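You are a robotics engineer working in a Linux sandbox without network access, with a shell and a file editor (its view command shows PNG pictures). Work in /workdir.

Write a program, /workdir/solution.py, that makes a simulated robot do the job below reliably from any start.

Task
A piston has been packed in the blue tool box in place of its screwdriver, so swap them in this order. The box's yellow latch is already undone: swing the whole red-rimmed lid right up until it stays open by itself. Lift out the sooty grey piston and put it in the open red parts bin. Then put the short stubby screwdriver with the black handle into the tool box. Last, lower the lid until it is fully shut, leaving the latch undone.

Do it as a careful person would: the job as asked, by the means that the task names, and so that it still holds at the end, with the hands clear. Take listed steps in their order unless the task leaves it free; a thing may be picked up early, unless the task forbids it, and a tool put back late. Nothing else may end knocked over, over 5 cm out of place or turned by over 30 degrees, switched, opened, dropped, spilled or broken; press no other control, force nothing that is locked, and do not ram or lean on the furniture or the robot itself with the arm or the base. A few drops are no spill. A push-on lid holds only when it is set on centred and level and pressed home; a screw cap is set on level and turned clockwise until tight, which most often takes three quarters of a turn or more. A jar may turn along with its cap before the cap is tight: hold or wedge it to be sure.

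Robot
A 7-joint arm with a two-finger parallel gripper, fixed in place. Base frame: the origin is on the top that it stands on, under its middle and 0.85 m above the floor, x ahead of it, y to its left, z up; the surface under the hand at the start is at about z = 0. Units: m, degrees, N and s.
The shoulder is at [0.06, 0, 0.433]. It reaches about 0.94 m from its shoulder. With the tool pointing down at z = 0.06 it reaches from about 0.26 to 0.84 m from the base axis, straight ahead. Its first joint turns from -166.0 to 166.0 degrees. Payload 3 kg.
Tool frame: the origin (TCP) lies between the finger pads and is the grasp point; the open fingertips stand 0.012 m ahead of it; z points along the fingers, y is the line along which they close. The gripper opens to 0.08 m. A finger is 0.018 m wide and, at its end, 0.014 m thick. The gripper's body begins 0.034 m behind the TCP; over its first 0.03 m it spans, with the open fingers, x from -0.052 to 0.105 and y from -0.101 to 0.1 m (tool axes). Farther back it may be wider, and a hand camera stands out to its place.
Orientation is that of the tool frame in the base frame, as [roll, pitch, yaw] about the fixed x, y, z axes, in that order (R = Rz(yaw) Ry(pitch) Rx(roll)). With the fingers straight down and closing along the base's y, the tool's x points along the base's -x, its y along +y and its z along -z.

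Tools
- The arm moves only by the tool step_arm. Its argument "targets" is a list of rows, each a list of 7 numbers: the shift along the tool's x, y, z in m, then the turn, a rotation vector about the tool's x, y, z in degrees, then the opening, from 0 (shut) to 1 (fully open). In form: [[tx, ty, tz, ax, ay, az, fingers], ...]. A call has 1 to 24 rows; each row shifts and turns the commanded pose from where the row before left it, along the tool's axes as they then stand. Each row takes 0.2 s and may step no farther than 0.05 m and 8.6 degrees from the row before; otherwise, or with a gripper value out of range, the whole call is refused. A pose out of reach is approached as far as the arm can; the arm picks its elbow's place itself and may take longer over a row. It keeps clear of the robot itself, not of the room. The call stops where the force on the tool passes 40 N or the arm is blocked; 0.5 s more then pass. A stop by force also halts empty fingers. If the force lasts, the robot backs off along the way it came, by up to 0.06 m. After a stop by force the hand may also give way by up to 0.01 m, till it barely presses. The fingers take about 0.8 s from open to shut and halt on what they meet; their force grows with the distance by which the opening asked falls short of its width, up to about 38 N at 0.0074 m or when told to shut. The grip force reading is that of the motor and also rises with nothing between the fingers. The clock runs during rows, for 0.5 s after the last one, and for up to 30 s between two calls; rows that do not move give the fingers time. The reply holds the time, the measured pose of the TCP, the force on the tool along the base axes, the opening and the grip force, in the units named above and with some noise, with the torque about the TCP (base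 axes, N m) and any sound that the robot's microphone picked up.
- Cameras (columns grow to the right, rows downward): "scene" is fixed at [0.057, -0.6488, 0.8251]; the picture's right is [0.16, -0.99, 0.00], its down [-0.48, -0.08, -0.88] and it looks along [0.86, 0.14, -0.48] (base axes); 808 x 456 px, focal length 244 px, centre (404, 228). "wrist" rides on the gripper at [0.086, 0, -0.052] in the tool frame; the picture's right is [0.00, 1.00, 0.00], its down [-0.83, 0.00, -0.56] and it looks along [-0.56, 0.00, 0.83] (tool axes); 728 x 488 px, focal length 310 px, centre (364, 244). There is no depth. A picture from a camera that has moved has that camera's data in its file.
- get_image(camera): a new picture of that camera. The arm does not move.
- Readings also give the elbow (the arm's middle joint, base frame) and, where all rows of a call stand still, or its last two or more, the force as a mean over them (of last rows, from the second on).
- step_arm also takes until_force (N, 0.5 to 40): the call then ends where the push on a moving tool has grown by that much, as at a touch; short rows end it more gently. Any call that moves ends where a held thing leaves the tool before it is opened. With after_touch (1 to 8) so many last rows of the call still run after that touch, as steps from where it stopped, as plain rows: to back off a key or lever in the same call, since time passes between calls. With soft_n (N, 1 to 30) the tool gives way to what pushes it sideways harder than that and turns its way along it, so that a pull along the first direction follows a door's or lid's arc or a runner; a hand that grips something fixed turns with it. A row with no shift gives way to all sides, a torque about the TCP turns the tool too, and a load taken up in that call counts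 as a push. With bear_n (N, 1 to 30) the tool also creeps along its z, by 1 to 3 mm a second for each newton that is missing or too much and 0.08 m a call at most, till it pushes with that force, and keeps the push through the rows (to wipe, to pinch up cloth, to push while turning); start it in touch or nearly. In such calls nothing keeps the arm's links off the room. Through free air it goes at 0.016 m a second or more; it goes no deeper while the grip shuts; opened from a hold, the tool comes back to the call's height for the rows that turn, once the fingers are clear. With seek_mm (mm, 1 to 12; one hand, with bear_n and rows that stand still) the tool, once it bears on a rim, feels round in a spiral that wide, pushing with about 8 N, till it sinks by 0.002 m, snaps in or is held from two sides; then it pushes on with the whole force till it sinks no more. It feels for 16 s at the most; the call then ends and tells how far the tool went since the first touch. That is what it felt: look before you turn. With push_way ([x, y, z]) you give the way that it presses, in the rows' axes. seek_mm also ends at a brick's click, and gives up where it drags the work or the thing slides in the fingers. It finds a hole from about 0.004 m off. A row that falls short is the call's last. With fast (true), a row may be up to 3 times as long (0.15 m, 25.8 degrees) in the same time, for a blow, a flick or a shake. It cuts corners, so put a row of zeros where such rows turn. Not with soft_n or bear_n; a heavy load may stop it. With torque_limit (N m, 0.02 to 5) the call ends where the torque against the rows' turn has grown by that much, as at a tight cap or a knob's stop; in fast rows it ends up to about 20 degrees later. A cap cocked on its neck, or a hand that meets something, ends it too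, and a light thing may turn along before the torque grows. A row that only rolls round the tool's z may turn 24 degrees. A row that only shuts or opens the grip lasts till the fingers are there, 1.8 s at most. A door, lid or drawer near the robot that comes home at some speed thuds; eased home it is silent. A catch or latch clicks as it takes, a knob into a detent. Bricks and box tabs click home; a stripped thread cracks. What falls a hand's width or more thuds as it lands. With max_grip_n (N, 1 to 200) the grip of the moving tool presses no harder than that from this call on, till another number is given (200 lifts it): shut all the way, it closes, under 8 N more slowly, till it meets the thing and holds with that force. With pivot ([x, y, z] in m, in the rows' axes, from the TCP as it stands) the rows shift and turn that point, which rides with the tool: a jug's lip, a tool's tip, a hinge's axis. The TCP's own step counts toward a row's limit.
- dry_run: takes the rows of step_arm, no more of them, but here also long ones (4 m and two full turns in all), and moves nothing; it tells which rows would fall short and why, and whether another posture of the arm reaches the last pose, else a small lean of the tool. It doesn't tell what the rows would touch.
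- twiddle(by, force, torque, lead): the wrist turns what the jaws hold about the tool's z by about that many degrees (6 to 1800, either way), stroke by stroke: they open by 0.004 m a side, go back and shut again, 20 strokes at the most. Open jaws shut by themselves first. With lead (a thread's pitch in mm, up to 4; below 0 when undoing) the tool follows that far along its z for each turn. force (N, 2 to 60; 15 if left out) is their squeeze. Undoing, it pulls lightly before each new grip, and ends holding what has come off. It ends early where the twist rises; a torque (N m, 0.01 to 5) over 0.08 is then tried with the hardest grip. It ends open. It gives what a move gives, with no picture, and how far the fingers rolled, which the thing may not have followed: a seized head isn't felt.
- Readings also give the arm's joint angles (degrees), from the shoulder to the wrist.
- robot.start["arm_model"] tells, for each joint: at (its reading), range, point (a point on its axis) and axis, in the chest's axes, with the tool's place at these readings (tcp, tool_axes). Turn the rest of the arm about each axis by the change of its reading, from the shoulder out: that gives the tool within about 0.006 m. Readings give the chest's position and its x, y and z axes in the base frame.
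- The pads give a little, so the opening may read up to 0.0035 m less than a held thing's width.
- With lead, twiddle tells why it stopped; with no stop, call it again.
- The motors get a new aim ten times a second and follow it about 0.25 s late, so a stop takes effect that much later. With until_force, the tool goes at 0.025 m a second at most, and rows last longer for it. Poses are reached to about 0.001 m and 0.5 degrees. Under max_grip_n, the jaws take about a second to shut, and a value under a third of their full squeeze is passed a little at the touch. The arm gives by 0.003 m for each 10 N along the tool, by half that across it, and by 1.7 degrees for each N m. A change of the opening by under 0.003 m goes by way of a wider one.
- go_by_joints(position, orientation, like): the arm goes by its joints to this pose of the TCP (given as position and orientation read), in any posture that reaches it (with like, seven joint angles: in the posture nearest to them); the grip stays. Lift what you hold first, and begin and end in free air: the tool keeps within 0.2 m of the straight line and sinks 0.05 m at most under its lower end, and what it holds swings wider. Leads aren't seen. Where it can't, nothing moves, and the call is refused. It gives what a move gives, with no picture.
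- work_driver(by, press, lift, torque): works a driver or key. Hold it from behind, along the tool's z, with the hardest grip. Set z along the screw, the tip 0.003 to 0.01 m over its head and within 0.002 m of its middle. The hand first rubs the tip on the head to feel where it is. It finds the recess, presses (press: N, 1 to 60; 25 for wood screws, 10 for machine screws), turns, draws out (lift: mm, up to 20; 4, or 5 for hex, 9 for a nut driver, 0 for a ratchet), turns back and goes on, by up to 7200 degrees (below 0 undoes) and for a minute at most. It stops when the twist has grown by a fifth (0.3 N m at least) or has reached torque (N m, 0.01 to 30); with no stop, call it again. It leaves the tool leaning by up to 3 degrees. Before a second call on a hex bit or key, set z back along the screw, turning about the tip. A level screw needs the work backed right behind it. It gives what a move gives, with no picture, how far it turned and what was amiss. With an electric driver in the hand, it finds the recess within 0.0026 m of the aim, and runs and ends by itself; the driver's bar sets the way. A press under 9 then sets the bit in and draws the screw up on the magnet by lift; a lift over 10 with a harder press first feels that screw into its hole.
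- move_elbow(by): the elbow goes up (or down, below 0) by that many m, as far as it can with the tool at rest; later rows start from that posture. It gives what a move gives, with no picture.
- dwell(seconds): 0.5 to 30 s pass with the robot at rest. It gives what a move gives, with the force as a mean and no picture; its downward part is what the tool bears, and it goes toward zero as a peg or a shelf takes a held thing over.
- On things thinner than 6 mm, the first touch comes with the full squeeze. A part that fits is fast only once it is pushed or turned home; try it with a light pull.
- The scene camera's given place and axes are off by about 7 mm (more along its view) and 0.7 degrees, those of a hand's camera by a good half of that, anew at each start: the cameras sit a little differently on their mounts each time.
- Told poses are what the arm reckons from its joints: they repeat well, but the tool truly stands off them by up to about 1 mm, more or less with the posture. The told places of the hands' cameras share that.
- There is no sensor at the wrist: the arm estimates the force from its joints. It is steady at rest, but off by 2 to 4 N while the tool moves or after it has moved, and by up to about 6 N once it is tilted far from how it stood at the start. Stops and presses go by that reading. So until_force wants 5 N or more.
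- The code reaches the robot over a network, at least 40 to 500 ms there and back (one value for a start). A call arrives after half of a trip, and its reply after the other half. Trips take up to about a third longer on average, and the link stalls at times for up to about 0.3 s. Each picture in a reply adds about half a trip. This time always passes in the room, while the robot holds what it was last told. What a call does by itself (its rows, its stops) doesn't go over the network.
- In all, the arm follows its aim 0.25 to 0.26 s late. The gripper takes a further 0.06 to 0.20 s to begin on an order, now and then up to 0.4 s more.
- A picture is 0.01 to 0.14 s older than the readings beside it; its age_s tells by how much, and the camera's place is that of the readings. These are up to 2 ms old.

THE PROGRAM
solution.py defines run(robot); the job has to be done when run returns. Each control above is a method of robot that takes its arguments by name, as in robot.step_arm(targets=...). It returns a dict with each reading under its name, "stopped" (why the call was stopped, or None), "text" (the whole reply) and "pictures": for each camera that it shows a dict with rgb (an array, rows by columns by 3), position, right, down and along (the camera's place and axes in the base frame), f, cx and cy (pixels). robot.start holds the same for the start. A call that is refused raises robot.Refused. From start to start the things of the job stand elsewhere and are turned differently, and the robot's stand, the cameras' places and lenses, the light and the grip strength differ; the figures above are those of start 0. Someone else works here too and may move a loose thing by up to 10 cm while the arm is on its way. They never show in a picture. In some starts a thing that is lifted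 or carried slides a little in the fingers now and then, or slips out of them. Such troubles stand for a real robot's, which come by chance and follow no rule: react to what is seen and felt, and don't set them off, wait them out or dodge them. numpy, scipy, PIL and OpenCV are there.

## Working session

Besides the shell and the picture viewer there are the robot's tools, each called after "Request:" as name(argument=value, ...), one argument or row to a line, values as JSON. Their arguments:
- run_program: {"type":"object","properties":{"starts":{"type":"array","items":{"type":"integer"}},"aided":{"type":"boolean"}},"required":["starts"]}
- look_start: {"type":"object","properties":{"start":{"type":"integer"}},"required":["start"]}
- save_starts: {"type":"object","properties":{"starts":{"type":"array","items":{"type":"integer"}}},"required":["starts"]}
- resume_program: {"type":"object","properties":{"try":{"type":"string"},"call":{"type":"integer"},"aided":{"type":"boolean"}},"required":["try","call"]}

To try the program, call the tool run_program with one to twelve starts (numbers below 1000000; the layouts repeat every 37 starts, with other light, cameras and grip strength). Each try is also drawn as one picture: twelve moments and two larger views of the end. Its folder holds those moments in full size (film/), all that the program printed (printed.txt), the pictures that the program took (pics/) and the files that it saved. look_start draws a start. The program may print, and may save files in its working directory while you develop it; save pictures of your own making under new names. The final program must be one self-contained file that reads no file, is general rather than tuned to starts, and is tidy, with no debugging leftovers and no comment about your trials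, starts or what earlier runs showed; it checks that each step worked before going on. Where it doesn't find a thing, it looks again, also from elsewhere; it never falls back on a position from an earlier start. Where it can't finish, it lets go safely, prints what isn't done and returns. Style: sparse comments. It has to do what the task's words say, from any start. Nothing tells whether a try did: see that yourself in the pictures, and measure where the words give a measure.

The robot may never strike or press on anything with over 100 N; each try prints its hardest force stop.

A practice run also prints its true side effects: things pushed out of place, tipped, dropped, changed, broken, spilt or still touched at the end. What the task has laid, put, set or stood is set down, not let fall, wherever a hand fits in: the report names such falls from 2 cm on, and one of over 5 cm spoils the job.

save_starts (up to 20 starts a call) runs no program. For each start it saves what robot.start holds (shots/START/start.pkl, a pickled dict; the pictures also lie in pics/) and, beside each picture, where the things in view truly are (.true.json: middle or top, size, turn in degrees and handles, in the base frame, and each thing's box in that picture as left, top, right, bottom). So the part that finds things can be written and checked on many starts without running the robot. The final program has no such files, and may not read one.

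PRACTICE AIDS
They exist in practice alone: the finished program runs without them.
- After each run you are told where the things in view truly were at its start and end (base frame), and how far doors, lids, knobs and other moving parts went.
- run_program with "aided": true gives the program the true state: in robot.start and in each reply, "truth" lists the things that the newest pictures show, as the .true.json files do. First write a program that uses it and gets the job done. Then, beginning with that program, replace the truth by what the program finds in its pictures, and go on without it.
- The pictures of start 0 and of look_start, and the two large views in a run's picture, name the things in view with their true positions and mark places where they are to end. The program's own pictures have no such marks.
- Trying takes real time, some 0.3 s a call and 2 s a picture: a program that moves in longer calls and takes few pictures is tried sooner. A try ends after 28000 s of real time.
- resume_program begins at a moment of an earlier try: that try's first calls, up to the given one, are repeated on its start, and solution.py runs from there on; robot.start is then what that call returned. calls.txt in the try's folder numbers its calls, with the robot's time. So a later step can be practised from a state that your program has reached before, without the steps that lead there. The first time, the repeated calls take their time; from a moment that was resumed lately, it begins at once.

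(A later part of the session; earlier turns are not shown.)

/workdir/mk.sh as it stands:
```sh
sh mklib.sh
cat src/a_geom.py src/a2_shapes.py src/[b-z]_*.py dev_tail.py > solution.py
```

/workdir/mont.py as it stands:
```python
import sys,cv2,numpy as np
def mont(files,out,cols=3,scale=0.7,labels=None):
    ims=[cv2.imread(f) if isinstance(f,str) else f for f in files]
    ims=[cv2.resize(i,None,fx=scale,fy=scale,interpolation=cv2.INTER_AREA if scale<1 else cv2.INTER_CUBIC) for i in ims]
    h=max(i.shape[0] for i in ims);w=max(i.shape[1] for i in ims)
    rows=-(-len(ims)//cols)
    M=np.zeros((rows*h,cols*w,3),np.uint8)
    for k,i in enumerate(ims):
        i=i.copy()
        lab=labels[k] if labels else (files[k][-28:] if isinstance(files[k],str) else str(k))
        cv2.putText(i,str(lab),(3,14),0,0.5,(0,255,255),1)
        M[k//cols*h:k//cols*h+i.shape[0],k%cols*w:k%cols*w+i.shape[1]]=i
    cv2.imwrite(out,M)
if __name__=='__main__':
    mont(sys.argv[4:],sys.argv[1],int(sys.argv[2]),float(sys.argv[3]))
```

```bash
cd /workdir; cat src/e_plan.py
```

```text
# ---------------------------------------------------------------- room for the arm

def edge_points(half):
    ends = corners(-half, half)
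    return np.vstack([np.linspace(a, b, int(norm(b - a) / 0.009) + 2)
                      for a, b in itertools.combinations(ends, 2) if (a != b).sum() == 1])


class Blocks:
    """A union of cuboids, each given as (frame, one corner, the opposite corner)."""

    def __init__(self, blocks):
        frames = np.array([T @ pose(np.add(a, b) / 2) for T, a, b in blocks])
        halves = np.array([np.abs(np.subtract(a, b)) / 2 for _, a, b in blocks])
        self.corners = np.vstack([apply(T, corners(-half, half)) for T, half in zip(frames, halves)])
        self.edges = np.vstack([apply(T, edge_points(half)) for T, half in zip(frames, halves)])
        self.to_local = inv(frames)[:, :3].swapaxes(0, 1).reshape(-1, 4).astype(np.float32)
        self.halves = halves.T[..., None].astype(np.float32)

    def gap(self, points):
        local = self.to_local[:, :3] @ points.reshape(-1, 3).T.astype(np.float32) + self.to_local[:, 3:]
        out = np.abs(local).reshape(*self.halves.shape[:2], -1) - self.halves
        gaps = np.sqrt((np.maximum(out, 0) ** 2).sum(0)) + np.minimum(out.max(0), 0)
        return gaps.min(0).reshape(points.shape[:-1])


@functools.lru_cache(None)
def hand_blocks(opening):
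    level = np.eye(4)
    fingers = [(flat(0, 0, yaw) @ pose(opening / 2 * Y), *part) for yaw in (0, 180) for part in FINGER_PARTS]
    return Blocks(fingers + [
        (level, (-0.023, -0.102, -0.055), (0.023, 0.102, -0.034)),
        (level, (-0.027, -0.102, -0.075), (0.027, 0.102, -0.055)),
        (level, (-0.032, -0.102, -0.105), (0.032, 0.102, -0.075)),
        (level, (-0.03, -0.092, -0.14), (0.03, 0.0, -0.105)),
        (level, (-0.053, -0.017, -0.083), (-0.02, 0.017, -0.047)),
        (level, (-0.042, -0.06, -0.105), (-0.02, 0.06, -0.055)),
        (level, (-0.036, -0.095, -0.105), (-0.02, 0.095, -0.055)),
        (level, (0.03, -0.007, -0.15), (0.1, 0.007, -0.09)),
        (pose((0.093, 0, -0.068), turn(-34 * Y)), (-0.0135, -0.0135, -0.0135), (0.0135, 0.0135, 0.0135)),
        (pose((0.053, 0, -0.079), turn(-23.5 * Y)), (-0.03, -0.007, -0.013), (0.03, 0.007, 0.0))])


def fingertips(poses, opening):
    return apply(poses, [(0, side * (opening / 2 + 0.006), 0.012) for side in (1, -1)]).swapaxes(0, 1)


def box_blocks(box, lid_angle):
    lid = lid_frame(box, lid_angle)
    walls = [(box @ flat(0, 0.004, yaw) @ pose((0, out, BOX_RIM), turn(-6 * X)), (-long, -0.006, -BOX_RIM), (long, 0, 0))
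             for yaw, out, long in ((0, 0.067, 0.121), (90, 0.121, 0.067), (180, 0.067, 0.121), (270, 0.121, 0.067))]
    return walls + [(lid, (-0.126, -0.08, 0.086), (0.126, 0.073, 0.135)), (lid, (-0.05, -0.121, 0.092), (0.008, -0.066, 0.113))]


def bin_blocks(T):
    w, n, h = BIN_SIZE
    blocks = [(T, (-w, -n, 0), (w, 0.004 - n, BIN_FRONT)), (T, (-w, n - 0.004, 0), (w, n, h)),
              (T, (-w, 0.102, 0), (w, n, 0.112))]
    for side in (1, -1):
        blocks += [(T, (side * w, -n, 0), (side * (w - 0.004), n, h)), (T, (side * w, -n, 0), (side * 0.062, 0.004 - n, h))]
    return blocks


def inset(T, hollow, points):
    """How far inside the walls of the box or bin the points lie."""
    local = apply(inv(T), points)[..., :2]
    return np.minimum(local - hollow[0], hollow[1] - local).min(-1)


# Balls round the wrist and forearm: offsets along the wrist's axis and the forearm, and the radius.
WRIST_BALLS = np.array([(0, 0, 0.056), (0.04, 0, 0.054), (0.08, 0, 0.053), (0.088, -0.05, 0.04), (0.08, -0.11, 0.04),
                        (0.03, -0.07, 0.05), (0.02, -0.14, 0.055), (0.05, -0.18, 0.05), (0, -0.22, 0.06)])
FLANGE_BALLS = np.array([(-0.125, 0.048), (-0.16, 0.048), (-0.2, 0.048), (-0.25, 0.05)])
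HEADROOM = 0.605  # a shelf hangs over the bench
BALL_RADII = np.concatenate([WRIST_BALLS[:, 2], FLANGE_BALLS[:, 1]])
DRIFTS = (10, -10)  # the elbow strays a little while the arm moves


def arm_balls(poses, posture):
    return np.hstack([posture.wrist[:, None] + WRIST_BALLS[:, :2] @ np.stack([posture.wrist_axis, posture.forearm], 1),
                      apply(poses, np.outer(FLANGE_BALLS[:, 0], Z))])


class Clutter:
    """How high unknown things may stand: space is free where bare bench was seen through it."""
    CELL, HALF = 0.01, 0.7

    def __init__(self, middle):
        self.grid = level_grid(middle, self.HALF, self.CELL, 0.0)
        self.heights = np.full(self.grid.shape[:2], HEADROOM, np.float32)

    def carve(self, view, bare):
        bare = cv2.erode(cv2.morphologyEx(bare * view.clear, cv2.MORPH_CLOSE, disc(2)), disc(3))
        for z in np.arange(0, 0.26, 0.02):
            free = view.sample(bare, self.grid + z * Z) > 0.9
            self.heights[free] = np.minimum(self.heights[free], z)

    def height(self, point):
        return lookup(self.heights, self.pixels(point[None]))[0]

    def depth(self, area):
        return cv2.distanceTransform(np.uint8(area), cv2.DIST_L2, 5) * self.CELL

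    def pixels(self, points):
        return (points - self.grid[0, 0])[..., :2] / self.CELL


class Room:
    """The obstacles at one moment, and what it costs to put the tool among them."""

    def __init__(self, box, lid_angle, parts_bin, clutter, places, shunned=()):
        self.box, self.bin, self.clutter, self.shunned = box, parts_bin, clutter, shunned
        self.solid = Blocks(box_blocks(box, lid_angle) + bin_blocks(parts_bin))
        self.loose = np.vstack([apply(T, thing.points) for thing, T in places.items()] + [-Z])
        self.edges = self.solid.edges[self.solid.edges[:, 2] > 0.02]
        known = self.inset(clutter.grid) > -0.025
        for T in places.values():
            known |= norm(clutter.grid - at(T)) < 0.05
        # The box stands at the bench's front edge, and the floor beyond may look like bench.
        behind = apply(inv(box), clutter.grid)[..., 1]
        bare = (known | (clutter.heights == 0)) & (behind > -0.14)
        self.heights = clutter.heights * ~known * (behind > -0.1)
        self.open_bench = clutter.depth(cv2.morphologyEx(np.uint8(bare), cv2.MORPH_CLOSE, disc(2)))

    def without_things(self):
        room = copy.copy(self)
        room.loose = self.loose[-1:]
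        return room

    def inset(self, points):
        return np.maximum(inset(self.box, BOX_HOLLOW, points), inset(self.bin, BIN_HOLLOW, points))

    def floor(self, points):
        return FLOOR * (self.inset(points) > 0)

    def wall_between(self, a, b):
        return self.solid.gap(np.linspace(a, b, 24)).min(0) < 0.001

    def check(self, poses, swivel, opening, held=None):
        """For each pose: the posture, the gaps left at several parts, and how far it dips into unseen space."""
        posture, hand = Posture(poses, swivel), hand_blocks(round(opening, 3))
        balls, tips = arm_balls(poses, posture), apply(poses, hand.corners)
        gaps = [self.solid.gap(tips).min(1), (self.solid.gap(balls) - BALL_RADII).min(1) - 0.008,
                2 * (tips[..., 2].min(1) - self.floor(at(poses))) + 0.001,
                10 * (HEADROOM - (balls[..., 2] + BALL_RADII)[:, [0, 2, -1]].max(1))]
        for points in (self.edges, self.loose):
            local = apply(inv(poses), points)
            near = (np.abs(local - (0.028, 0, -0.064)) < (0.115, 0.135, 0.11)).all(-1)
            gap = np.full(near.shape, 0.03)
            if near.any():
                gap[near] = hand.gap(local[near])
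            gaps.append(gap.min(1))
        if held is not None:
            load = apply(poses, held[::3])
            gaps.append(self.solid.gap(load).min(1) + 0.002)
            tips = np.hstack([tips, load])
        lowest = np.hstack([tips, balls - np.outer(BALL_RADII, Z)])
        dip = ramp(lookup(self.heights, self.clutter.pixels(lowest)) - lowest[..., 2], 0, 0.03)
        return posture, np.stack(gaps, 1), (dip * (0.1 + np.exp(-lowest[..., 2] / 0.1))).sum(1)

    def cost(self, poses, swivel, opening, held=None, margin=0.008):
        """A price for each pose, and a fault that is above zero where the pose is not possible."""
        posture, gaps, dip = self.check(poses, swivel, opening, held)
        price = 4 * (ramp(gaps, margin, 0) ** 2).sum(1) + ramp(posture.ease, 1, 0) ** 2 + 0.3 * dip
        return np.array([price, np.maximum(0, -posture.ease) + np.maximum(0, 0.002 - gaps).sum(1) / 0.004])

    def visit_cost(self, poses, swivel, opening, held=None):
        """The price and fault of going down to each pose and coming away again."""
        way = [poses] + [hover(poses, rise) for rise in (0, 0.035, 0.075, HOVER)]
        price, fault = self.cost(np.vstack(way), np.tile(swivel, len(way)), opening, held).reshape(2, len(way), -1).max(1)
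        for drift in DRIFTS:
            strayed = Posture(poses, swivel + drift)
            gap = (self.solid.gap(arm_balls(poses, strayed)) - BALL_RADII).min(1)
            price += 1.5 * ramp(gap, 0.012, -0.02) + 0.7 * ramp(strayed.joints[:, 5], 14, 4)
        for T in self.shunned:
            price += 8 * ramp(norm(apply(poses - T, [0.04 * Y, -0.04 * Y])).max(1), 0.035, 0.015)
        return price + 0.15 * (swivel != 0) + (swivel / 60) ** 2, fault + np.maximum(0, -Posture(way[-1]).ease)


# ---------------------------------------------------------------- choosing poses

HOVER, LOOKOUT_HEIGHT = 0.12, 0.304
BENDS = (0, -0.15, 0.15, -0.3, 0.3, -0.5, 0.5)
RANDOM = np.random.default_rng(0)


class Plan(collections.namedtuple("Plan", "pose swivel opening price fault")):
    """True if it is possible without touching anything."""

    def __bool__(self):
        return bool(self.fault <= 0.05)

    def rank(self):
        return not self, self.price + 15 * self.fault


def hover(T, rise=HOVER):
    """The pose drawn back along the fingers and then raised."""
    return shifted(T @ pose(-0.018 * Z), rise * Z)


def search(cost, poses, opening, reach):
    """Improves each pose at random, with the elbow's swivel, and keeps the best."""
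    poses, swivels = np.repeat(poses, 3, 0), np.tile([0.0, 25.0, -25.0], len(poses))
    price, fault = cost(poses, swivels)
    best = np.argsort(price + 15 * fault)[:14]
    poses, swivels = poses[best], swivels[best]
    for scale in np.geomspace(1, 0.06, 24):
        tries = max(24, 160 // len(poses))
        steps = scale * RANDOM.normal(size=(len(poses) * tries, 7))
        steps *= (RANDOM.random(steps.shape) < 0.6) * RANDOM.uniform(0.3, 1.3, (len(steps), 1))
        steps[::tries] = 0
        poses, swivels = np.repeat(poses, tries, 0), np.repeat(swivels, tries) + 30 * steps[:, 6]
        poses = pose(at(poses) + reach * steps[:, :3], poses[:, :3, :3] @ turn(12 * steps[:, 3:6]))
        swivels = np.clip(swivels, -55, 55) * (np.abs(swivels) > 6)
        price, fault = cost(poses, swivels)
        total = price + 15 * fault + 2 * (fault > 0) / scale
        best = total.reshape(-1, tries).argmin(1) + np.arange(0, len(total), tries)
        best = best[total[best].argsort()][:max(2, int(0.8 * len(best)))]
        poses, swivels = poses[best], swivels[best]
    LOG('  search', price[best[0]], fault[best[0]], swivels[0], *at(poses[0]), yaw_and_lean(poses[0])[0], *yaw_and_lean(poses[0])[1][:2])
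    return Plan(poses[0], swivels[0], opening, price[best[0]], fault[best[0]])


def cheapest(plans, enough):
    tried = []
    for plan in plans:
        tried.append(plan)
        if plan and plan.price < enough:
            break
    return min(tried, key=Plan.rank)


def slant(sine):
    return np.degrees(np.arcsin(np.clip(sine, -1, 1)))


def excess(value, low, high):
    return np.abs(value - np.clip(value, low, high))


def seeds(room, places, yaws):
    """Poses at these places, leant as far as the reach or the box's end walls ask."""
    found = []
    for place, yaw in itertools.product(places, yaws):
        out = (place - SHOULDER) * [1, 1, 0]
        lean = np.clip(400 * (norm(out) - 0.3 * place[2] - 0.76), 0, 32) * unit(out)
        if inset(room.box, BOX_HOLLOW, place) > 0:
            lean = 200 * (place - at(room.box))
        found.append(pose(place, hand_axes(yaw, np.cross(lean, Z))))
    return np.array(found)


def on_shaft(along):
    return along > 0.035


def plan_grip(room, thing, place, span, opening):
    """A grip across the thing; `span` is the least, best and greatest place along its axis."""
    upright, (low, along, high) = stands(place), span
    play = (0.003, 0.012 if opening == FULL_OPENING else 0.004, 0.004)
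    shortfall = 0.003 if on_shaft(along) else 0.007

    def cost(poses, swivel):
        local = inv(poses) @ place
        axis = local[:, :3, 0]
        slide = -dot(at(local), axis)
        off = at(local) + slide[:, None] * axis
        askew, pitch = slant(axis[:, 1]), slant(axis[:, 0] if upright else axis[:, 2])
        price, fault = room.visit_cost(poses, swivel, opening)
        if thing is PISTON and not upright:
            # Its ends can be gripped well off the axis, but one of them is hollow.
            by_ends = np.abs(askew) > 65
            off[by_ends, ::2] *= 0.35
            price += 2.0 * by_ends
            askew = 0.7 * ((askew + 45) % 90 - 45)
        price += ((off / play) ** 2).sum(1) + ((slide - along) / 0.005) ** 2 + (askew / 12) ** 2 + (pitch / 15) ** 2
        # The screwdriver only fits into the box with its tip away from the hand camera.
        price += 2.0 * (thing is DRIVER) * (axis[:, 0] > 0)
        higher_pad = slide + 0.018 * upright * np.abs(axis[:, 1])
        fault += (excess(higher_pad, low, high) + excess(norm(off[:, ::2]), 0, shortfall)) / 0.003 + excess(askew, -32, 32) / 10
        return price, fault + 9 * room.wall_between(*fingertips(poses, opening))

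    yaw = heading(room.box[:3, 0] if upright else place[:3, 0])
    yaws = yaw + (np.arange(0, 360, 30) if upright else np.add.outer(range(0, 360, 90), [-20, 0, 0, 20]).ravel())
    return search(cost, seeds(room, [apply(place, along * X) + 0.002 * Z], yaws), opening, 0.007)


def easier_shifts(room, thing, place):
    """Short, free ways over the floor to where the thing is gripped more easily, the best first."""
    shifts = level_grid((0, 0), 0.09, 0.01, 0.0).reshape(-1, 3)
    path = at(place) + shifts[:, None] * np.linspace(0, 1, 12)[:, None]
    bench = lookup(room.open_bench, room.clutter.pixels(path))
    free = (room.solid.gap(path[:, 2:]).min(1) > 0.008) & (bench.min(1) >= min(0.05, bench[0, 0]))
    free &= lookup(room.heights, room.clutter.pixels(path + 0.03 * unit(shifts)[:, None])).max(1) < 0.02
    yaws = heading(room.box[:3, 0] if thing is PISTON else place[:3, 0]) + np.arange(0, 360, 45 if thing is PISTON else 180)
    grips = pose((at(place) + 0.004 * Z + shifts)[:, None], hand_axes(yaws)).reshape(-1, 4, 4)
    price, fault = room.cost(grips, 20, 0.06, margin=0.012)
    price = (price + 15 * fault).reshape(len(shifts), -1).min(1) + norm(shifts) / 0.05
    now = price[norm(shifts).argmin()]
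    price[~free | (norm(shifts) < 0.015)] = np.inf
    limit = max(0.8 * now, price.min() + 2)
    while price.min() < limit:
        shift = shifts[price.argmin()]
        price[unit(shifts) @ unit(shift) > 0.85] = np.inf
        yield shift


def plan_rake(room, thing, place, shift):
    """A pose with one open fingertip behind the thing, or else just over it, to draw it along."""
    way, body = unit(shift), thing.parts[0] @ place[:3, :3].T
    back, top = (-body @ way).max() + 0.012, body[:, 2].max()
    ends = [corners((-0.009, side * 0.04, 0.012), (0.009, side * 0.054, 0.012)) for side in (1, -1)]

    def cost(poses, swivel):
        tips = np.array([apply(poses, end) for end in ends]) - at(place)
        lowest = (tips * softmax(-tips[..., 2:] / 0.003, axis=2)).sum(2)
        tip = lowest[norm(lowest + back * way).argmin(0), np.arange(len(poses))]
        behind, aside = -tip @ way, tip @ np.cross(Z, way)
        price, fault = room.visit_cost(poses, swivel, FULL_OPENING)
        price += ((behind - back) / 0.008) ** 2 + (tip[:, 2] / 0.01) ** 2 + (aside / 0.004) ** 2
        fault += (excess(behind, -0.002, back + 0.02) + excess(tip[:, 2], -1, top + 0.009) + excess(aside, -0.012, 0.012)) / 0.003
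        sink = np.outer(np.maximum(0.003, tip[:, 2] - top + 0.006), Z)
        fault += room.without_things().cost(shifted(poses, 0.02 * way - sink), swivel, FULL_OPENING)[1]
        return price, fault + 9 * room.wall_between(at(place), at(place) + tip)

    starts = seeds(room, [at(place) - back * way / 2 + top * Z], heading(room.box[:3, 0]) + np.arange(0, 360, 15))
    return search(cost, np.vstack([starts @ pose((0, side, -0.012)) for side in (-0.046, 0.046)]), FULL_OPENING, 0.007)


def settled(hold, thing):
    """The thing's pose in the hand once the closing fingers have centred and squared it."""
    axis = hold[:3, 0]
    square = np.sign(axis[1]) * Y if thing is PISTON and abs(axis[1]) > 0.7 else unit(axis * [1, 0, 1])
    slide = -at(hold) @ axis
    twist = turn(unit(np.cross(axis, square)) * slant(norm(np.cross(axis, square))))
    return pose((at(hold) + slide * (axis - square)) * [1, 0, 1], twist @ hold[:3, :3])


def fall(thing, places, floor):
    """How far the thing would sink if it were let go at these places."""
    return apply(places, [0 * X, thing.middle])[..., 2].max(-1) - floor - thing.rests[0][0][2, 3]


def plan_release(room, thing, hold, opening, starts, wish):
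    """A pose that sets the held thing down gently; `wish` gives the price and fault of where it ends."""
    held = apply(hold, thing.points)

    def cost(poses, swivel):
        floor = room.floor(at(poses))
        gap = apply(poses, held)[..., 2].min(1) - floor
        drop = fall(thing, poses @ hold, floor)
        price, fault = np.add(room.visit_cost(poses, swivel, opening, held), wish(poses @ hold))
        return (price + (np.abs(gap) + drop) / 0.012 + 4 * ramp(drop, 0.012, 0.02),
                fault + excess(gap, -0.001, 1) / 0.003 + excess(drop, -1, 0.046) / 0.01)

    return search(cost, starts, opening, 0.014)


def raised(poses, height):
    return shifted(poses, np.outer(np.maximum(0, height - poses[..., 2, 3]), Z))


def bent(sweep, bend, lag=0.0):
    """The sweep bowed sideways, with its shift lagging behind its turn."""
    shift, bow = at(sweep[-1]) - at(sweep[0]), np.sin(np.linspace(0, np.pi, len(sweep)))
    return shifted(sweep, np.outer(bow, bend * np.cross(Z, shift) - lag * shift))


def plan_way(room, sweep, swivels, opening):
    """The empty hand's straight sweep, raised and bent no more than needed."""
    heights = np.arange(0.05, 0.32, 0.025)
    ends = sum(np.maximum.accumulate(room.cost(raised(end, heights), swivel, opening)[1])
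               for end, swivel in zip(sweep[[0, -1]], swivels))
    best = np.inf, None
    for (height, end_fault), bend in itertools.product(zip(heights, ends), BENDS):
        way = raised(bent(sweep, bend), height)
        price, fault = room.cost(way, 0, opening, margin=0.028)
        total = price.max() + price.mean() + 15 * (fault.sum() + end_fault) + way[:, 2, 3].mean() / 0.1 + abs(bend)
        if total < best[0]:
            best = total, way
    LOG('  way', best[0], best[1][:, 2, 3].max())
    return best[1]


def cheapest_levels(tolls):
    """The least sum through a table of steps by levels, from level 0 to level 0, and the top level at each step."""
    totals, sources = np.where(np.arange(tolls.shape[1]) == 0, 0, np.inf), []
    for toll in tolls:
        climb = np.cumsum(toll) - toll / 2
        sums = totals[:, None] + (toll[:, None] + toll + np.abs(climb[:, None] - climb)) / 2
        totals = sums.min(0)
        sources.append(sums.argmin(0))
    levels = [0]
    for source in sources[::-1]:
        levels.insert(0, source[levels[0]])
    return totals[0], np.maximum(levels[:-1], levels[1:])


def plan_carry(room, sweep, swivels, opening, held):
    """A way that keeps the load low and far from the bench's edge, and rises only for a wall."""
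    steps = np.r_[0, :len(sweep), -1]
    heights = np.arange(sweep[:, 2, 3].min(), 0.32, 0.015)
    swivel = np.tile([swivels[0], 0, *np.resize(DRIFTS, len(sweep) - 2), 0, swivels[1]], len(heights))
    sag = (0.012 - held[:, 2].min()) * Z  # the load may slide as far as the fingertips
    best = np.inf, None
    for bend, lag in itertools.product((*BENDS, -0.65, 0.65), (0, 0.32, -0.32)):
        way = bent(sweep, bend, lag)
        way[1:-1, 2, 3] = 0
        poses = np.vstack([raised(way[steps], height) for height in heights])
        price, fault = room.cost(poses, swivel, opening, held, margin=0.022)
        fault += excess(room.solid.gap(apply(poses, held[::len(held) // 60]) - sag).min(1), 0.003, 9) / 0.004
        height = poses[:, 2, 3]
        # What slips out may bounce, and rolls mostly along the line on which the fingers close.
        landing = at(poses) + np.multiply.outer([-0.7, 0, 0.7], height[:, None] * poses[:, :3, 1])
        bench = lookup(room.open_bench, room.clutter.pixels(landing))
        risk = ramp(room.inset(at(poses)), 0.04, 0.01) * (height / 0.1) ** 2 * (0.5 + 3 * ramp(bench, 0.13, 0).mean(0))
        tolls = (1 + 4 * price + height / 0.5 + risk) / len(steps) + 15 * fault
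        total, levels = cheapest_levels(tolls.reshape(len(heights), -1).T)
        if total + abs(bend) < best[0]:
            best = total + abs(bend), raised(way, heights[levels[1:-1]])
    LOG('  carry', best[0], *np.int32(100 * best[1][:, 2, 3]))
    return best[1]


def plan_lookout(room, now, point, aside):
    """A pose with the hand camera over the point, or that much aside of it, and a free sight."""
    spins, short = np.array(list(itertools.product(range(-180, 180, 15), (0, 0.05, 0.1)))).T
    axes = hand_axes(yaw_and_lean(now)[0] + spins) @ turn(np.outer(21 - 120 * short, Y))
    out = (point + aside - axes @ HAND_CAMERA + short[:, None] * axes[..., 0] - SHOULDER) * [1, 1, 0]
    reach = np.clip(norm(out), 0.3, 0.76 + 0.2 * dot(axes[..., 2], unit(out)))
    poses = pose(SHOULDER * [1, 1, 0] + unit(out) * reach[:, None] + LOOKOUT_HEIGHT * Z, axes)
    price, fault = room.cost(poses, 0, FULL_OPENING, margin=0.035)
    sight = np.linspace(point * [1, 1, 0] + 0.04 * Z, apply(poses, [HAND_CAMERA])[:, 0], 60)
    price += 20 * ramp(room.solid.gap(sight), 0.025, 0).mean(0)
    return poses[np.argmin(price + 99 * fault + (np.abs(norm(out) - reach) + short) / 0.05 + np.abs(spins) / 90)]
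```

```bash
cd /workdir; sed -n 55,85p runs/069_start296/calls.txt | cut -c1-220; ls runs/069_start296 runs/069_start296/pics | head -80
```

```text
55 147.5 s step_arm
56 147.7 s get_image
57 149.5 s step_arm
58 149.7 s get_image
59 152.3 s step_arm
60 152.5 s get_image
61 171.9 s step_arm
62 173.3 s go_by_joints
63 174.8 s go_by_joints
64 176.2 s go_by_joints
65 176.4 s get_image
66 177.8 s step_arm
67 183.3 s step_arm
68 185.9 s step_arm
69 187.0 s step_arm
70 188.2 s step_arm
71 189.3 s step_arm
72 191.8 s step_arm
73 193.1 s step_arm
74 194.7 s go_by_joints
75 196.2 s go_by_joints
76 197.5 s go_by_joints
77 200.0 s step_arm
78 200.1 s get_image
79 215.2 s step_arm
80 217.1 s step_arm
81 218.6 s go_by_joints
82 220.2 s go_by_joints
83 221.8 s go_by_joints
84 221.9 s get_image
85 223.6 s step_arm
runs/069_start296:
calls.txt
film
film.png
pics
printed.txt
solution.py

runs/069_start296/pics:
000_scene.json
000_scene.png
000_wrist.json
000_wrist.png
005_wrist.json
005_wrist.png
009_wrist.json
009_wrist.png
012_wrist.json
012_wrist.png
015_wrist.json
015_wrist.png
019_wrist.json
019_wrist.png
021_wrist.json
021_wrist.png
024_wrist.json
024_wrist.png
027_wrist.json
027_wrist.png
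044_wrist.json
044_wrist.png
047_wrist.json
047_wrist.png
055_wrist.json
055_wrist.png
073_wrist.json
073_wrist.png
075_wrist.json
075_wrist.png
078_wrist.json
078_wrist.png
084_wrist.json
084_wrist.png
099_wrist.json
099_wrist.png
106_wrist.json
106_wrist.png
121_wrist.json
121_wrist.png
123_wrist.json
123_wrist.png
126_wrist.json
126_wrist.png
133_wrist.json
133_wrist.png
145_wrist.json
145_wrist.png
148_wrist.json
148_wrist.png
161_wrist.json
161_wrist.png
182_wrist.json
182_wrist.png
184_wrist.json
184_wrist.png
195_wrist.json
195_wrist.png
220_wrist.json
220_wrist.png
230_wrist.json
230_wrist.png
235_wrist.json
235_wrist.png
249_wrist.json
249_wrist.png
254_wrist.json
254_wrist.png
265_wrist.json
265_wrist.png
268_wrist.json
```

```bash
cd /workdir; cat > solution.py <<'E'
def run(robot):
    print(robot.start['text'])
E
```

```text
(no output)
```

Request:
resume_program(
  try="069_start296",
  call=64,
)

```text
start 296: the program ran to its end; ended at 176 s after 0 calls; force stops 0; side effects: piston was dropped, not set down; sooty piston was let fall 5 cm into its place; picture: runs/070_start296/film.png
truly, at the start (base frame, m): tool box lid middle [0.45, 0.004, 0.096], turned to -0.0 degrees (shut 0.0, open 100.0); stubby screwdriver middle [0.865, 0.122, 0.017], turned 158.0 degrees; yellow latch middle [0.429, -0.093, 0.102], turned to 79.8 degrees (shut 0.0, open 80.0); left red clip middle [0.474, -0.066, 0.104], turned to -0.0 degrees (shut 0.0, open 80.0); right red clip middle [0.524, -0.066, 0.104], turned to -0.0 degrees (shut 0.0, open 80.0); clear organiser cover middle [0.451, 0.004, 0.118], turned to -0.0 degrees (shut 0.0, open 85.0)
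truly, at the end (base frame, m): tool box lid middle [0.452, 0.095, 0.156], turned to 100.0 degrees (shut 0.0, open 100.0); sooty piston middle [0.391, -0.003, 0.024], turned -89.0 degrees; stubby screwdriver middle [0.865, 0.122, 0.017], turned 158.0 degrees; blue tool box top [0.453, 0.007, 0.004], turned 0.0 degrees; blue tool box middle [0.453, 0.003, 0.044], turned 0.0 degrees; new air filter middle [0.35, 0.15, 0.027], turned 4.0 degrees; new spark plug middle [0.18, 0.16, 0.044], turned 0.0 degrees; spark plug stand middle [0.18, 0.16, 0.011], turned 0.0 degrees; open grease tin middle [0.49, 0.16, 0.018], turned 0.0 degrees; measuring jug middle [0.37, 0.3, 0.073], turned 20.0 degrees; degreaser bottle trigger middle [0.141, 0.29, 0.18], turned to -0.0 degrees (shut 0.0, open 20.0); degreaser bottle middle [0.17, 0.3, 0.112], turned 20.0 degrees; brass jet block middle [0.08, 0.22, 0.009], turned 20.0 degrees
truly, parts that move: tool box lid turns from 0 (shut) to 100 (open) degrees: -0 at the start, -0 to 100 on the way, 100 at the end; yellow latch turns from 0 (shut) to 80 (open) degrees: 79.8 at the start, 79.7 to 80 on the way, 80 at the end; left red clip turns from 0 (shut) to 80 (open) degrees: -0 at the start, -0 to -0 on the way, -0 at the end; right red clip turns from 0 (shut) to 80 (open) degrees: -0 at the start, -0 to -0 on the way, -0 at the end; clear organiser cover turns from 0 (shut) to 85 (open) degrees: -0 at the start, -0 to 0.4 on the way, 0.4 at the end; degreaser bottle trigger turns from 0 (shut) to 20 (open) degrees: -0 at the start, -0 to -0 on the way, -0 at the end
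clock: 176.2
position: [0.3264, -0.0012, 0.2091]
orientation: [152.8, -6.0, -90.5]
wrist_force: [-0.1, 3.1, -1.9]
wrist_torque: [-0.3, 0.1, 0.03]
grip_width: 0.08
grip_force: 0.1
joint angles: [66.1, -10.3, -67.4, 160.9, -17.8, 52.5, -72.1]
elbow: [0.1189, -0.054, 0.75]
chest position: [-0.0001, -0.0001, 0.4331]
chest axes: [[1.0, 0.0, 0.0], [0.0, 1.0, 0.0], [0.0, 0.0, 1.0]]
```

Request:
resume_program(
  try="069_start296",
  call=71,
)

```text
start 296: the program ran to its end; ended at 189 s after 0 calls; force stops 0; side effects: piston is still touched; tool box lid is still touched; piston was dropped, not set down; sooty piston was let fall 5 cm into its place; picture: runs/071_start296/film.png
truly, at the start (base frame, m): tool box lid middle [0.45, 0.004, 0.096], turned to -0.0 degrees (shut 0.0, open 100.0); stubby screwdriver middle [0.865, 0.122, 0.017], turned 158.0 degrees; yellow latch middle [0.429, -0.093, 0.102], turned to 79.8 degrees (shut 0.0, open 80.0); left red clip middle [0.474, -0.066, 0.104], turned to -0.0 degrees (shut 0.0, open 80.0); right red clip middle [0.524, -0.066, 0.104], turned to -0.0 degrees (shut 0.0, open 80.0); clear organiser cover middle [0.451, 0.004, 0.118], turned to -0.0 degrees (shut 0.0, open 85.0)
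truly, at the end (base frame, m): tool box lid middle [0.461, 0.094, 0.155], turned to 100.0 degrees (shut 0.0, open 100.0); sooty piston middle [0.399, 0.007, 0.025], turned 91.0 degrees; stubby screwdriver middle [0.865, 0.122, 0.017], turned 158.0 degrees; blue tool box middle [0.461, 0.0, 0.046], turned 0.0 degrees; new air filter middle [0.35, 0.15, 0.027], turned 4.0 degrees; new spark plug middle [0.18, 0.16, 0.044], turned 0.0 degrees; spark plug stand middle [0.18, 0.16, 0.011], turned 0.0 degrees; measuring jug middle [0.37, 0.3, 0.073], turned 20.0 degrees; degreaser bottle middle [0.17, 0.3, 0.112], turned 20.0 degrees; sponge middle [0.0, 0.16, 0.016]; spare sprocket middle [0.0, 0.27, 0.003], turned 0.0 degrees
truly, parts that move: tool box lid turns from 0 (shut) to 100 (open) degrees: -0 at the start, -0 to 100 on the way, 100 at the end; yellow latch turns from 0 (shut) to 80 (open) degrees: 79.8 at the start, 79.8 to 79.8 on the way, 79.8 at the end; left red clip turns from 0 (shut) to 80 (open) degrees: -0 at the start, -0 to -0 on the way, -0 at the end; right red clip turns from 0 (shut) to 80 (open) degrees: -0 at the start, -0 to -0 on the way, -0 at the end; clear organiser cover turns from 0 (shut) to 85 (open) degrees: -0 at the start, -0 to -0 on the way, -0 at the end; degreaser bottle trigger turns from 0 (shut) to 20 (open) degrees: -0 at the start, -0 to -0 on the way, -0 at the end
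clock: 189.3
position: [0.3275, 0.002, 0.0716]
orientation: [153.2, -5.6, -90.2]
wrist_force: [-1.7, -0.3, -0.6]
wrist_torque: [-0.1, -0.05, -0.12]
grip_width: 0.0798
grip_force: 0.1
joint angles: [47.8, 33.3, -32.5, 153.6, 38.5, 32.1, -111.9]
elbow: [0.2479, 0.142, 0.659]
joints allow a turn about the tool's z of: [250.0, -170.0]
the forearm leant on something, up to 27 N
chest position: [-0.0002, -0.0001, 0.4331]
chest axes: [[1.0, 0.0, 0.0003], [0.0, 1.0, 0.0001], [-0.0003, -0.0001, 1.0]]
hardest press of base, trunk or arm so far: 45 N
stops so far: 1
```

View /workdir/runs/069_start290/film.png

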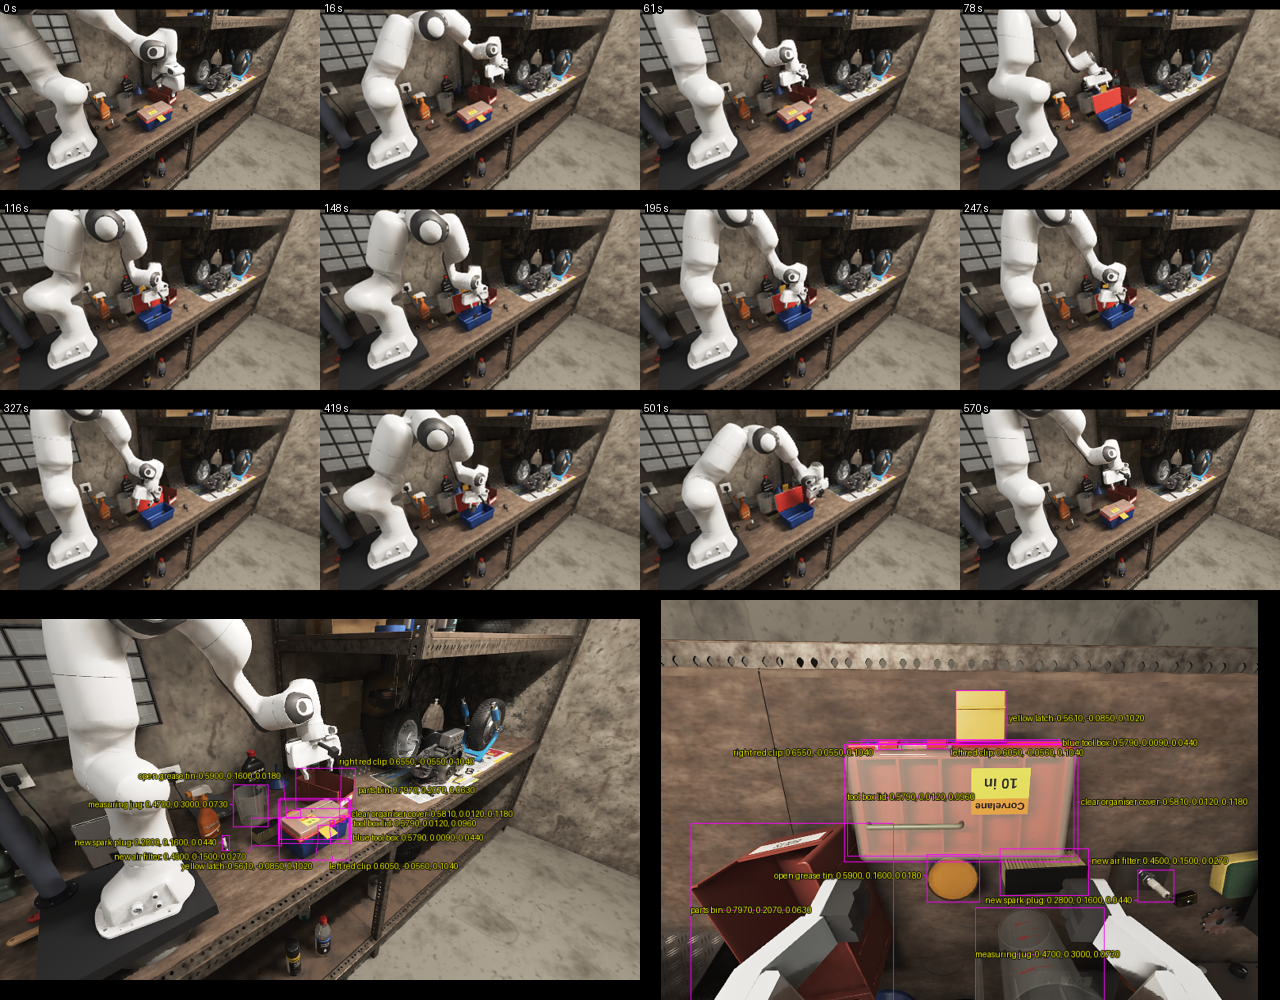

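```bash
cd /workdir; for r in 069_start290 069_start291; do echo $r; cat runs/$r/printed.txt; awk '{printf "%s:%s%s ", $1, substr($4,1,2), ($4=="get_image"?"("$2")\n":"")}' runs/$r/calls.txt | tail -32; echo; done; cat ver3.py; cat mkres.py; cat conv.py
```

```text
069_start290
 8:st 9:go 10:ge(16.5)
 11:st 12:ge(19.2)
 13:st 14:go 15:ge(26.8)
 16:st 17:ge(29.3)
 18:st 19:ge(35.0)
 20:st 21:ge(60.9)
 22:st 23:st 24:go 25:st 26:st 27:st 28:st 29:st 30:st 31:ge(84.0)
 32:st 33:ge(86.4)
 34:st 35:st 36:go 37:go 38:go 39:ge(116.7)
 40:st 41:st 42:st 43:st 44:st 45:st 46:go 47:st 48:go 49:go 50:st 51:st 52:st 53:st 54:ge(160.7)
 55:st 56:ge(162.9)
 57:st 58:ge(166.1)
 59:st 60:go 61:go 62:ge(198.7)
 63:st 64:st 65:st 66:st 67:st 68:st 69:st 70:st 71:go 72:go 73:st 74:ge(223.8)
 75:st 76:go 77:go 78:ge(250.7)
 79:st 80:st 81:st 82:st 83:go 84:go 85:st 86:ge(266.5)
 87:st 88:ge(268.4)
 89:st 90:ge(271.0)
 91:st 92:ge(297.1)
 93:st 94:ge(300.5)
 95:st 96:go 97:go 98:ge(330.6)
 99:st 100:st 101:st 102:st 103:st 104:st 105:st 106:st 107:go 108:go 109:st 110:st 111:ge(358.3)
 112:st 113:ge(362.0)
 114:st 115:st 116:go 117:go 118:ge(389.9)
 119:st 120:st 121:st 122:st 123:st 124:st 125:go 126:go 127:st 128:go 129:st 130:st 131:go 132:st 133:st 134:go 135:go 136:ge(437.8)
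 137:st 138:st 139:st 140:st 141:st 142:st 143:st 144:go 145:go 146:st 147:st 148:ge(464.6)
 149:st 150:go 151:ge(477.0)
 152:st 153:st 154:st 155:st 156:st 157:st 158:st 159:st 160:st 161:st 162:st 163:go 164:st 165:go 166:ge(514.1)
 167:st 168:st 169:st 170:st 171:st 172:st 173:st 174:go 175:st 176:st 177:ge(537.8)
 178:st 179:ge(540.4)
 180:st 181:st 182:go 183:st 184:st 185:st 186:st 187:st 188:st 189:go 190:st 191:ge(570.0)
 
069_start291
Stopped because the piston cannot be gripped where it lies. Not done: put the piston into the parts bin; put the screwdriver into the tool box; shut the lid.
 79:st 80:ge(205.7)
 81:st 82:st 83:st 84:go 85:go 86:go 87:go 88:st 89:ge(234.1)
 90:st 91:st 92:st 93:st 94:st 95:st 96:st 97:go 98:go 99:st 100:st 101:st 102:st 103:dw 104:st 105:st 106:st 107:ge(278.8)
 108:st 109:ge(281.7)
 110:st 111:ge(286.6)
 112:st 113:ge(291.1)
 114:st 115:ge(296.1)
 116:st 117:go 118:ge(302.6)
 119:st 120:ge(308.2)
 121:st 122:ge(312.6)
 123:st 124:ge(317.8)
 125:st 126:go 127:ge(324.9)
 128:st 129:ge(331.5)
 130:st 131:ge(333.6)
 132:st 133:ge(337.8)
 134:st 135:ge(341.3)
 136:st 137:go 138:ge(349.0)
 139:st 140:ge(353.8)
 141:st 142:go 143:ge(359.5)
 144:st 145:st 146:go 147:go 148:ge(372.7)
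 149:st 150:ge(404.3)
 151:st 152:st 153:st 154:st 155:st 156:st 157:st 158:st 159:go 160:st 161:go 162:ge(435.9)
 163:st 164:go 165:ge(443.1)
 166:st 167:ge(465.3)
 168:st 169:ge(486.2)
 170:st 171:ge(504.7)
 172:st 173:ge(523.7)
 174:st 175:ge(545.5)
 176:st 177:ge(566.5)
 178:st 179:ge(588.0)
 180:st 181:ge(609.5)
 182:st 183:st 
import sys,glob
from mont import mont
fs=sorted(glob.glob('runs/'+sys.argv[1]+'/pics/*_wrist.png'))[int(sys.argv[2]):int(sys.argv[3])]
mont(fs,'v/m1.png',5,.42,[f[-13:-10] for f in fs])
# usage: mkres.py RUN LOOKN : dev build that takes over the knowledge of an earlier try at that look
import sys,os,zlib,base64
os.system('sh mk.sh')
from sh import *
d='runs/'+sys.argv[1];N=int(sys.argv[2]);xl,_,b=getview(d,N);C=Clutter(at(xl['box']));drv=[.8,0,0]
for n in range(1,N+1):
    x,v,_=getview(d,n);v.remount(xl['mount']);C.carve(v,b.bare(v))
    for t in x['truth']:
        if 'stubby' in t['name']: drv=t['centre']
open('solution.py','a').write(f'''
def _resume(self):
    import zlib,base64
    self.mount=np.array({xl['mount'].tolist()});self.box=np.array({xl['box'].tolist()});self.bin=np.array({xl['bin'].tolist()});self.lid={float(xl['lid'])}
    self.bench=Bench.__new__(Bench);self.bench.tone={[float(t) for t in b.tone]}
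    self.clutter=Clutter(at(self.box));self.clutter.heights=np.frombuffer(zlib.decompress(base64.b64decode({base64.b64encode(zlib.compress(C.heights.tobytes()))})),np.float32).reshape({C.heights.shape}).copy()
    self.last_seen={{PISTON:at(self.box),DRIVER:np.array({drv})}};_N[1]=self
    self.set_lid(LID_OPEN)
Job.open_box=_resume
''')
# conv.py RUN : makes pN.pkl for a final-build run from its pictures
import sys,json,glob,pickle
import lib
from lib import *
lib.LOG=lambda *a:None
d='runs/'+sys.argv[1];drv=json.loads(sys.argv[2])
CAM=pose(HAND_CAMERA,np.column_stack([[0,1,0],unit([-0.829,0,-0.559]),unit([-0.559,0,0.829])]))
vs=[];pics=[]
for f in sorted(glob.glob(d+'/pics/*_wrist.png'))[1:]:
    j=json.load(open(f[:-3]+'json'));j['rgb']=cv2.imread(f)[:,:,::-1].copy()
    vs.append(View(j,View(j).told@inv(CAM)));pics.append(j)
box=find_shut_box(vs[3]);mount=find_mount(vs[:4],at(box))
for v in vs:v.remount(mount)
box=find_shut_box(vs[3]);bl=[apply(box,corners(*LID_SLAB)),apply(box,BOX_HULL)]
b=Bench(vs[:4],box,bl);g=find_bin(vs[:4],at(box),bl);bn=find_bin(vs[4:6],at(g),bl,g)
print(at(box),at(bn),heading(bn[:3,0]))
for n,(v,p) in enumerate(zip(vs,pics),1):
    pickle.dump(dict(pic=p,truth=[dict(name='stubby',centre=drv)],T=v.hand,w=.08,mount=mount,held=None,box=box,bin=bn,lid=100. if n>8 else 0.,tone=b.tone),open(f'{d}/p{n}.pkl','wb'))
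```

```bash
cd /workdir; python ver3.py 069_start290 8 28; cp v/m1.png v/m2.png; python ver3.py 069_start291 8 43
```

```text
(no output)
```

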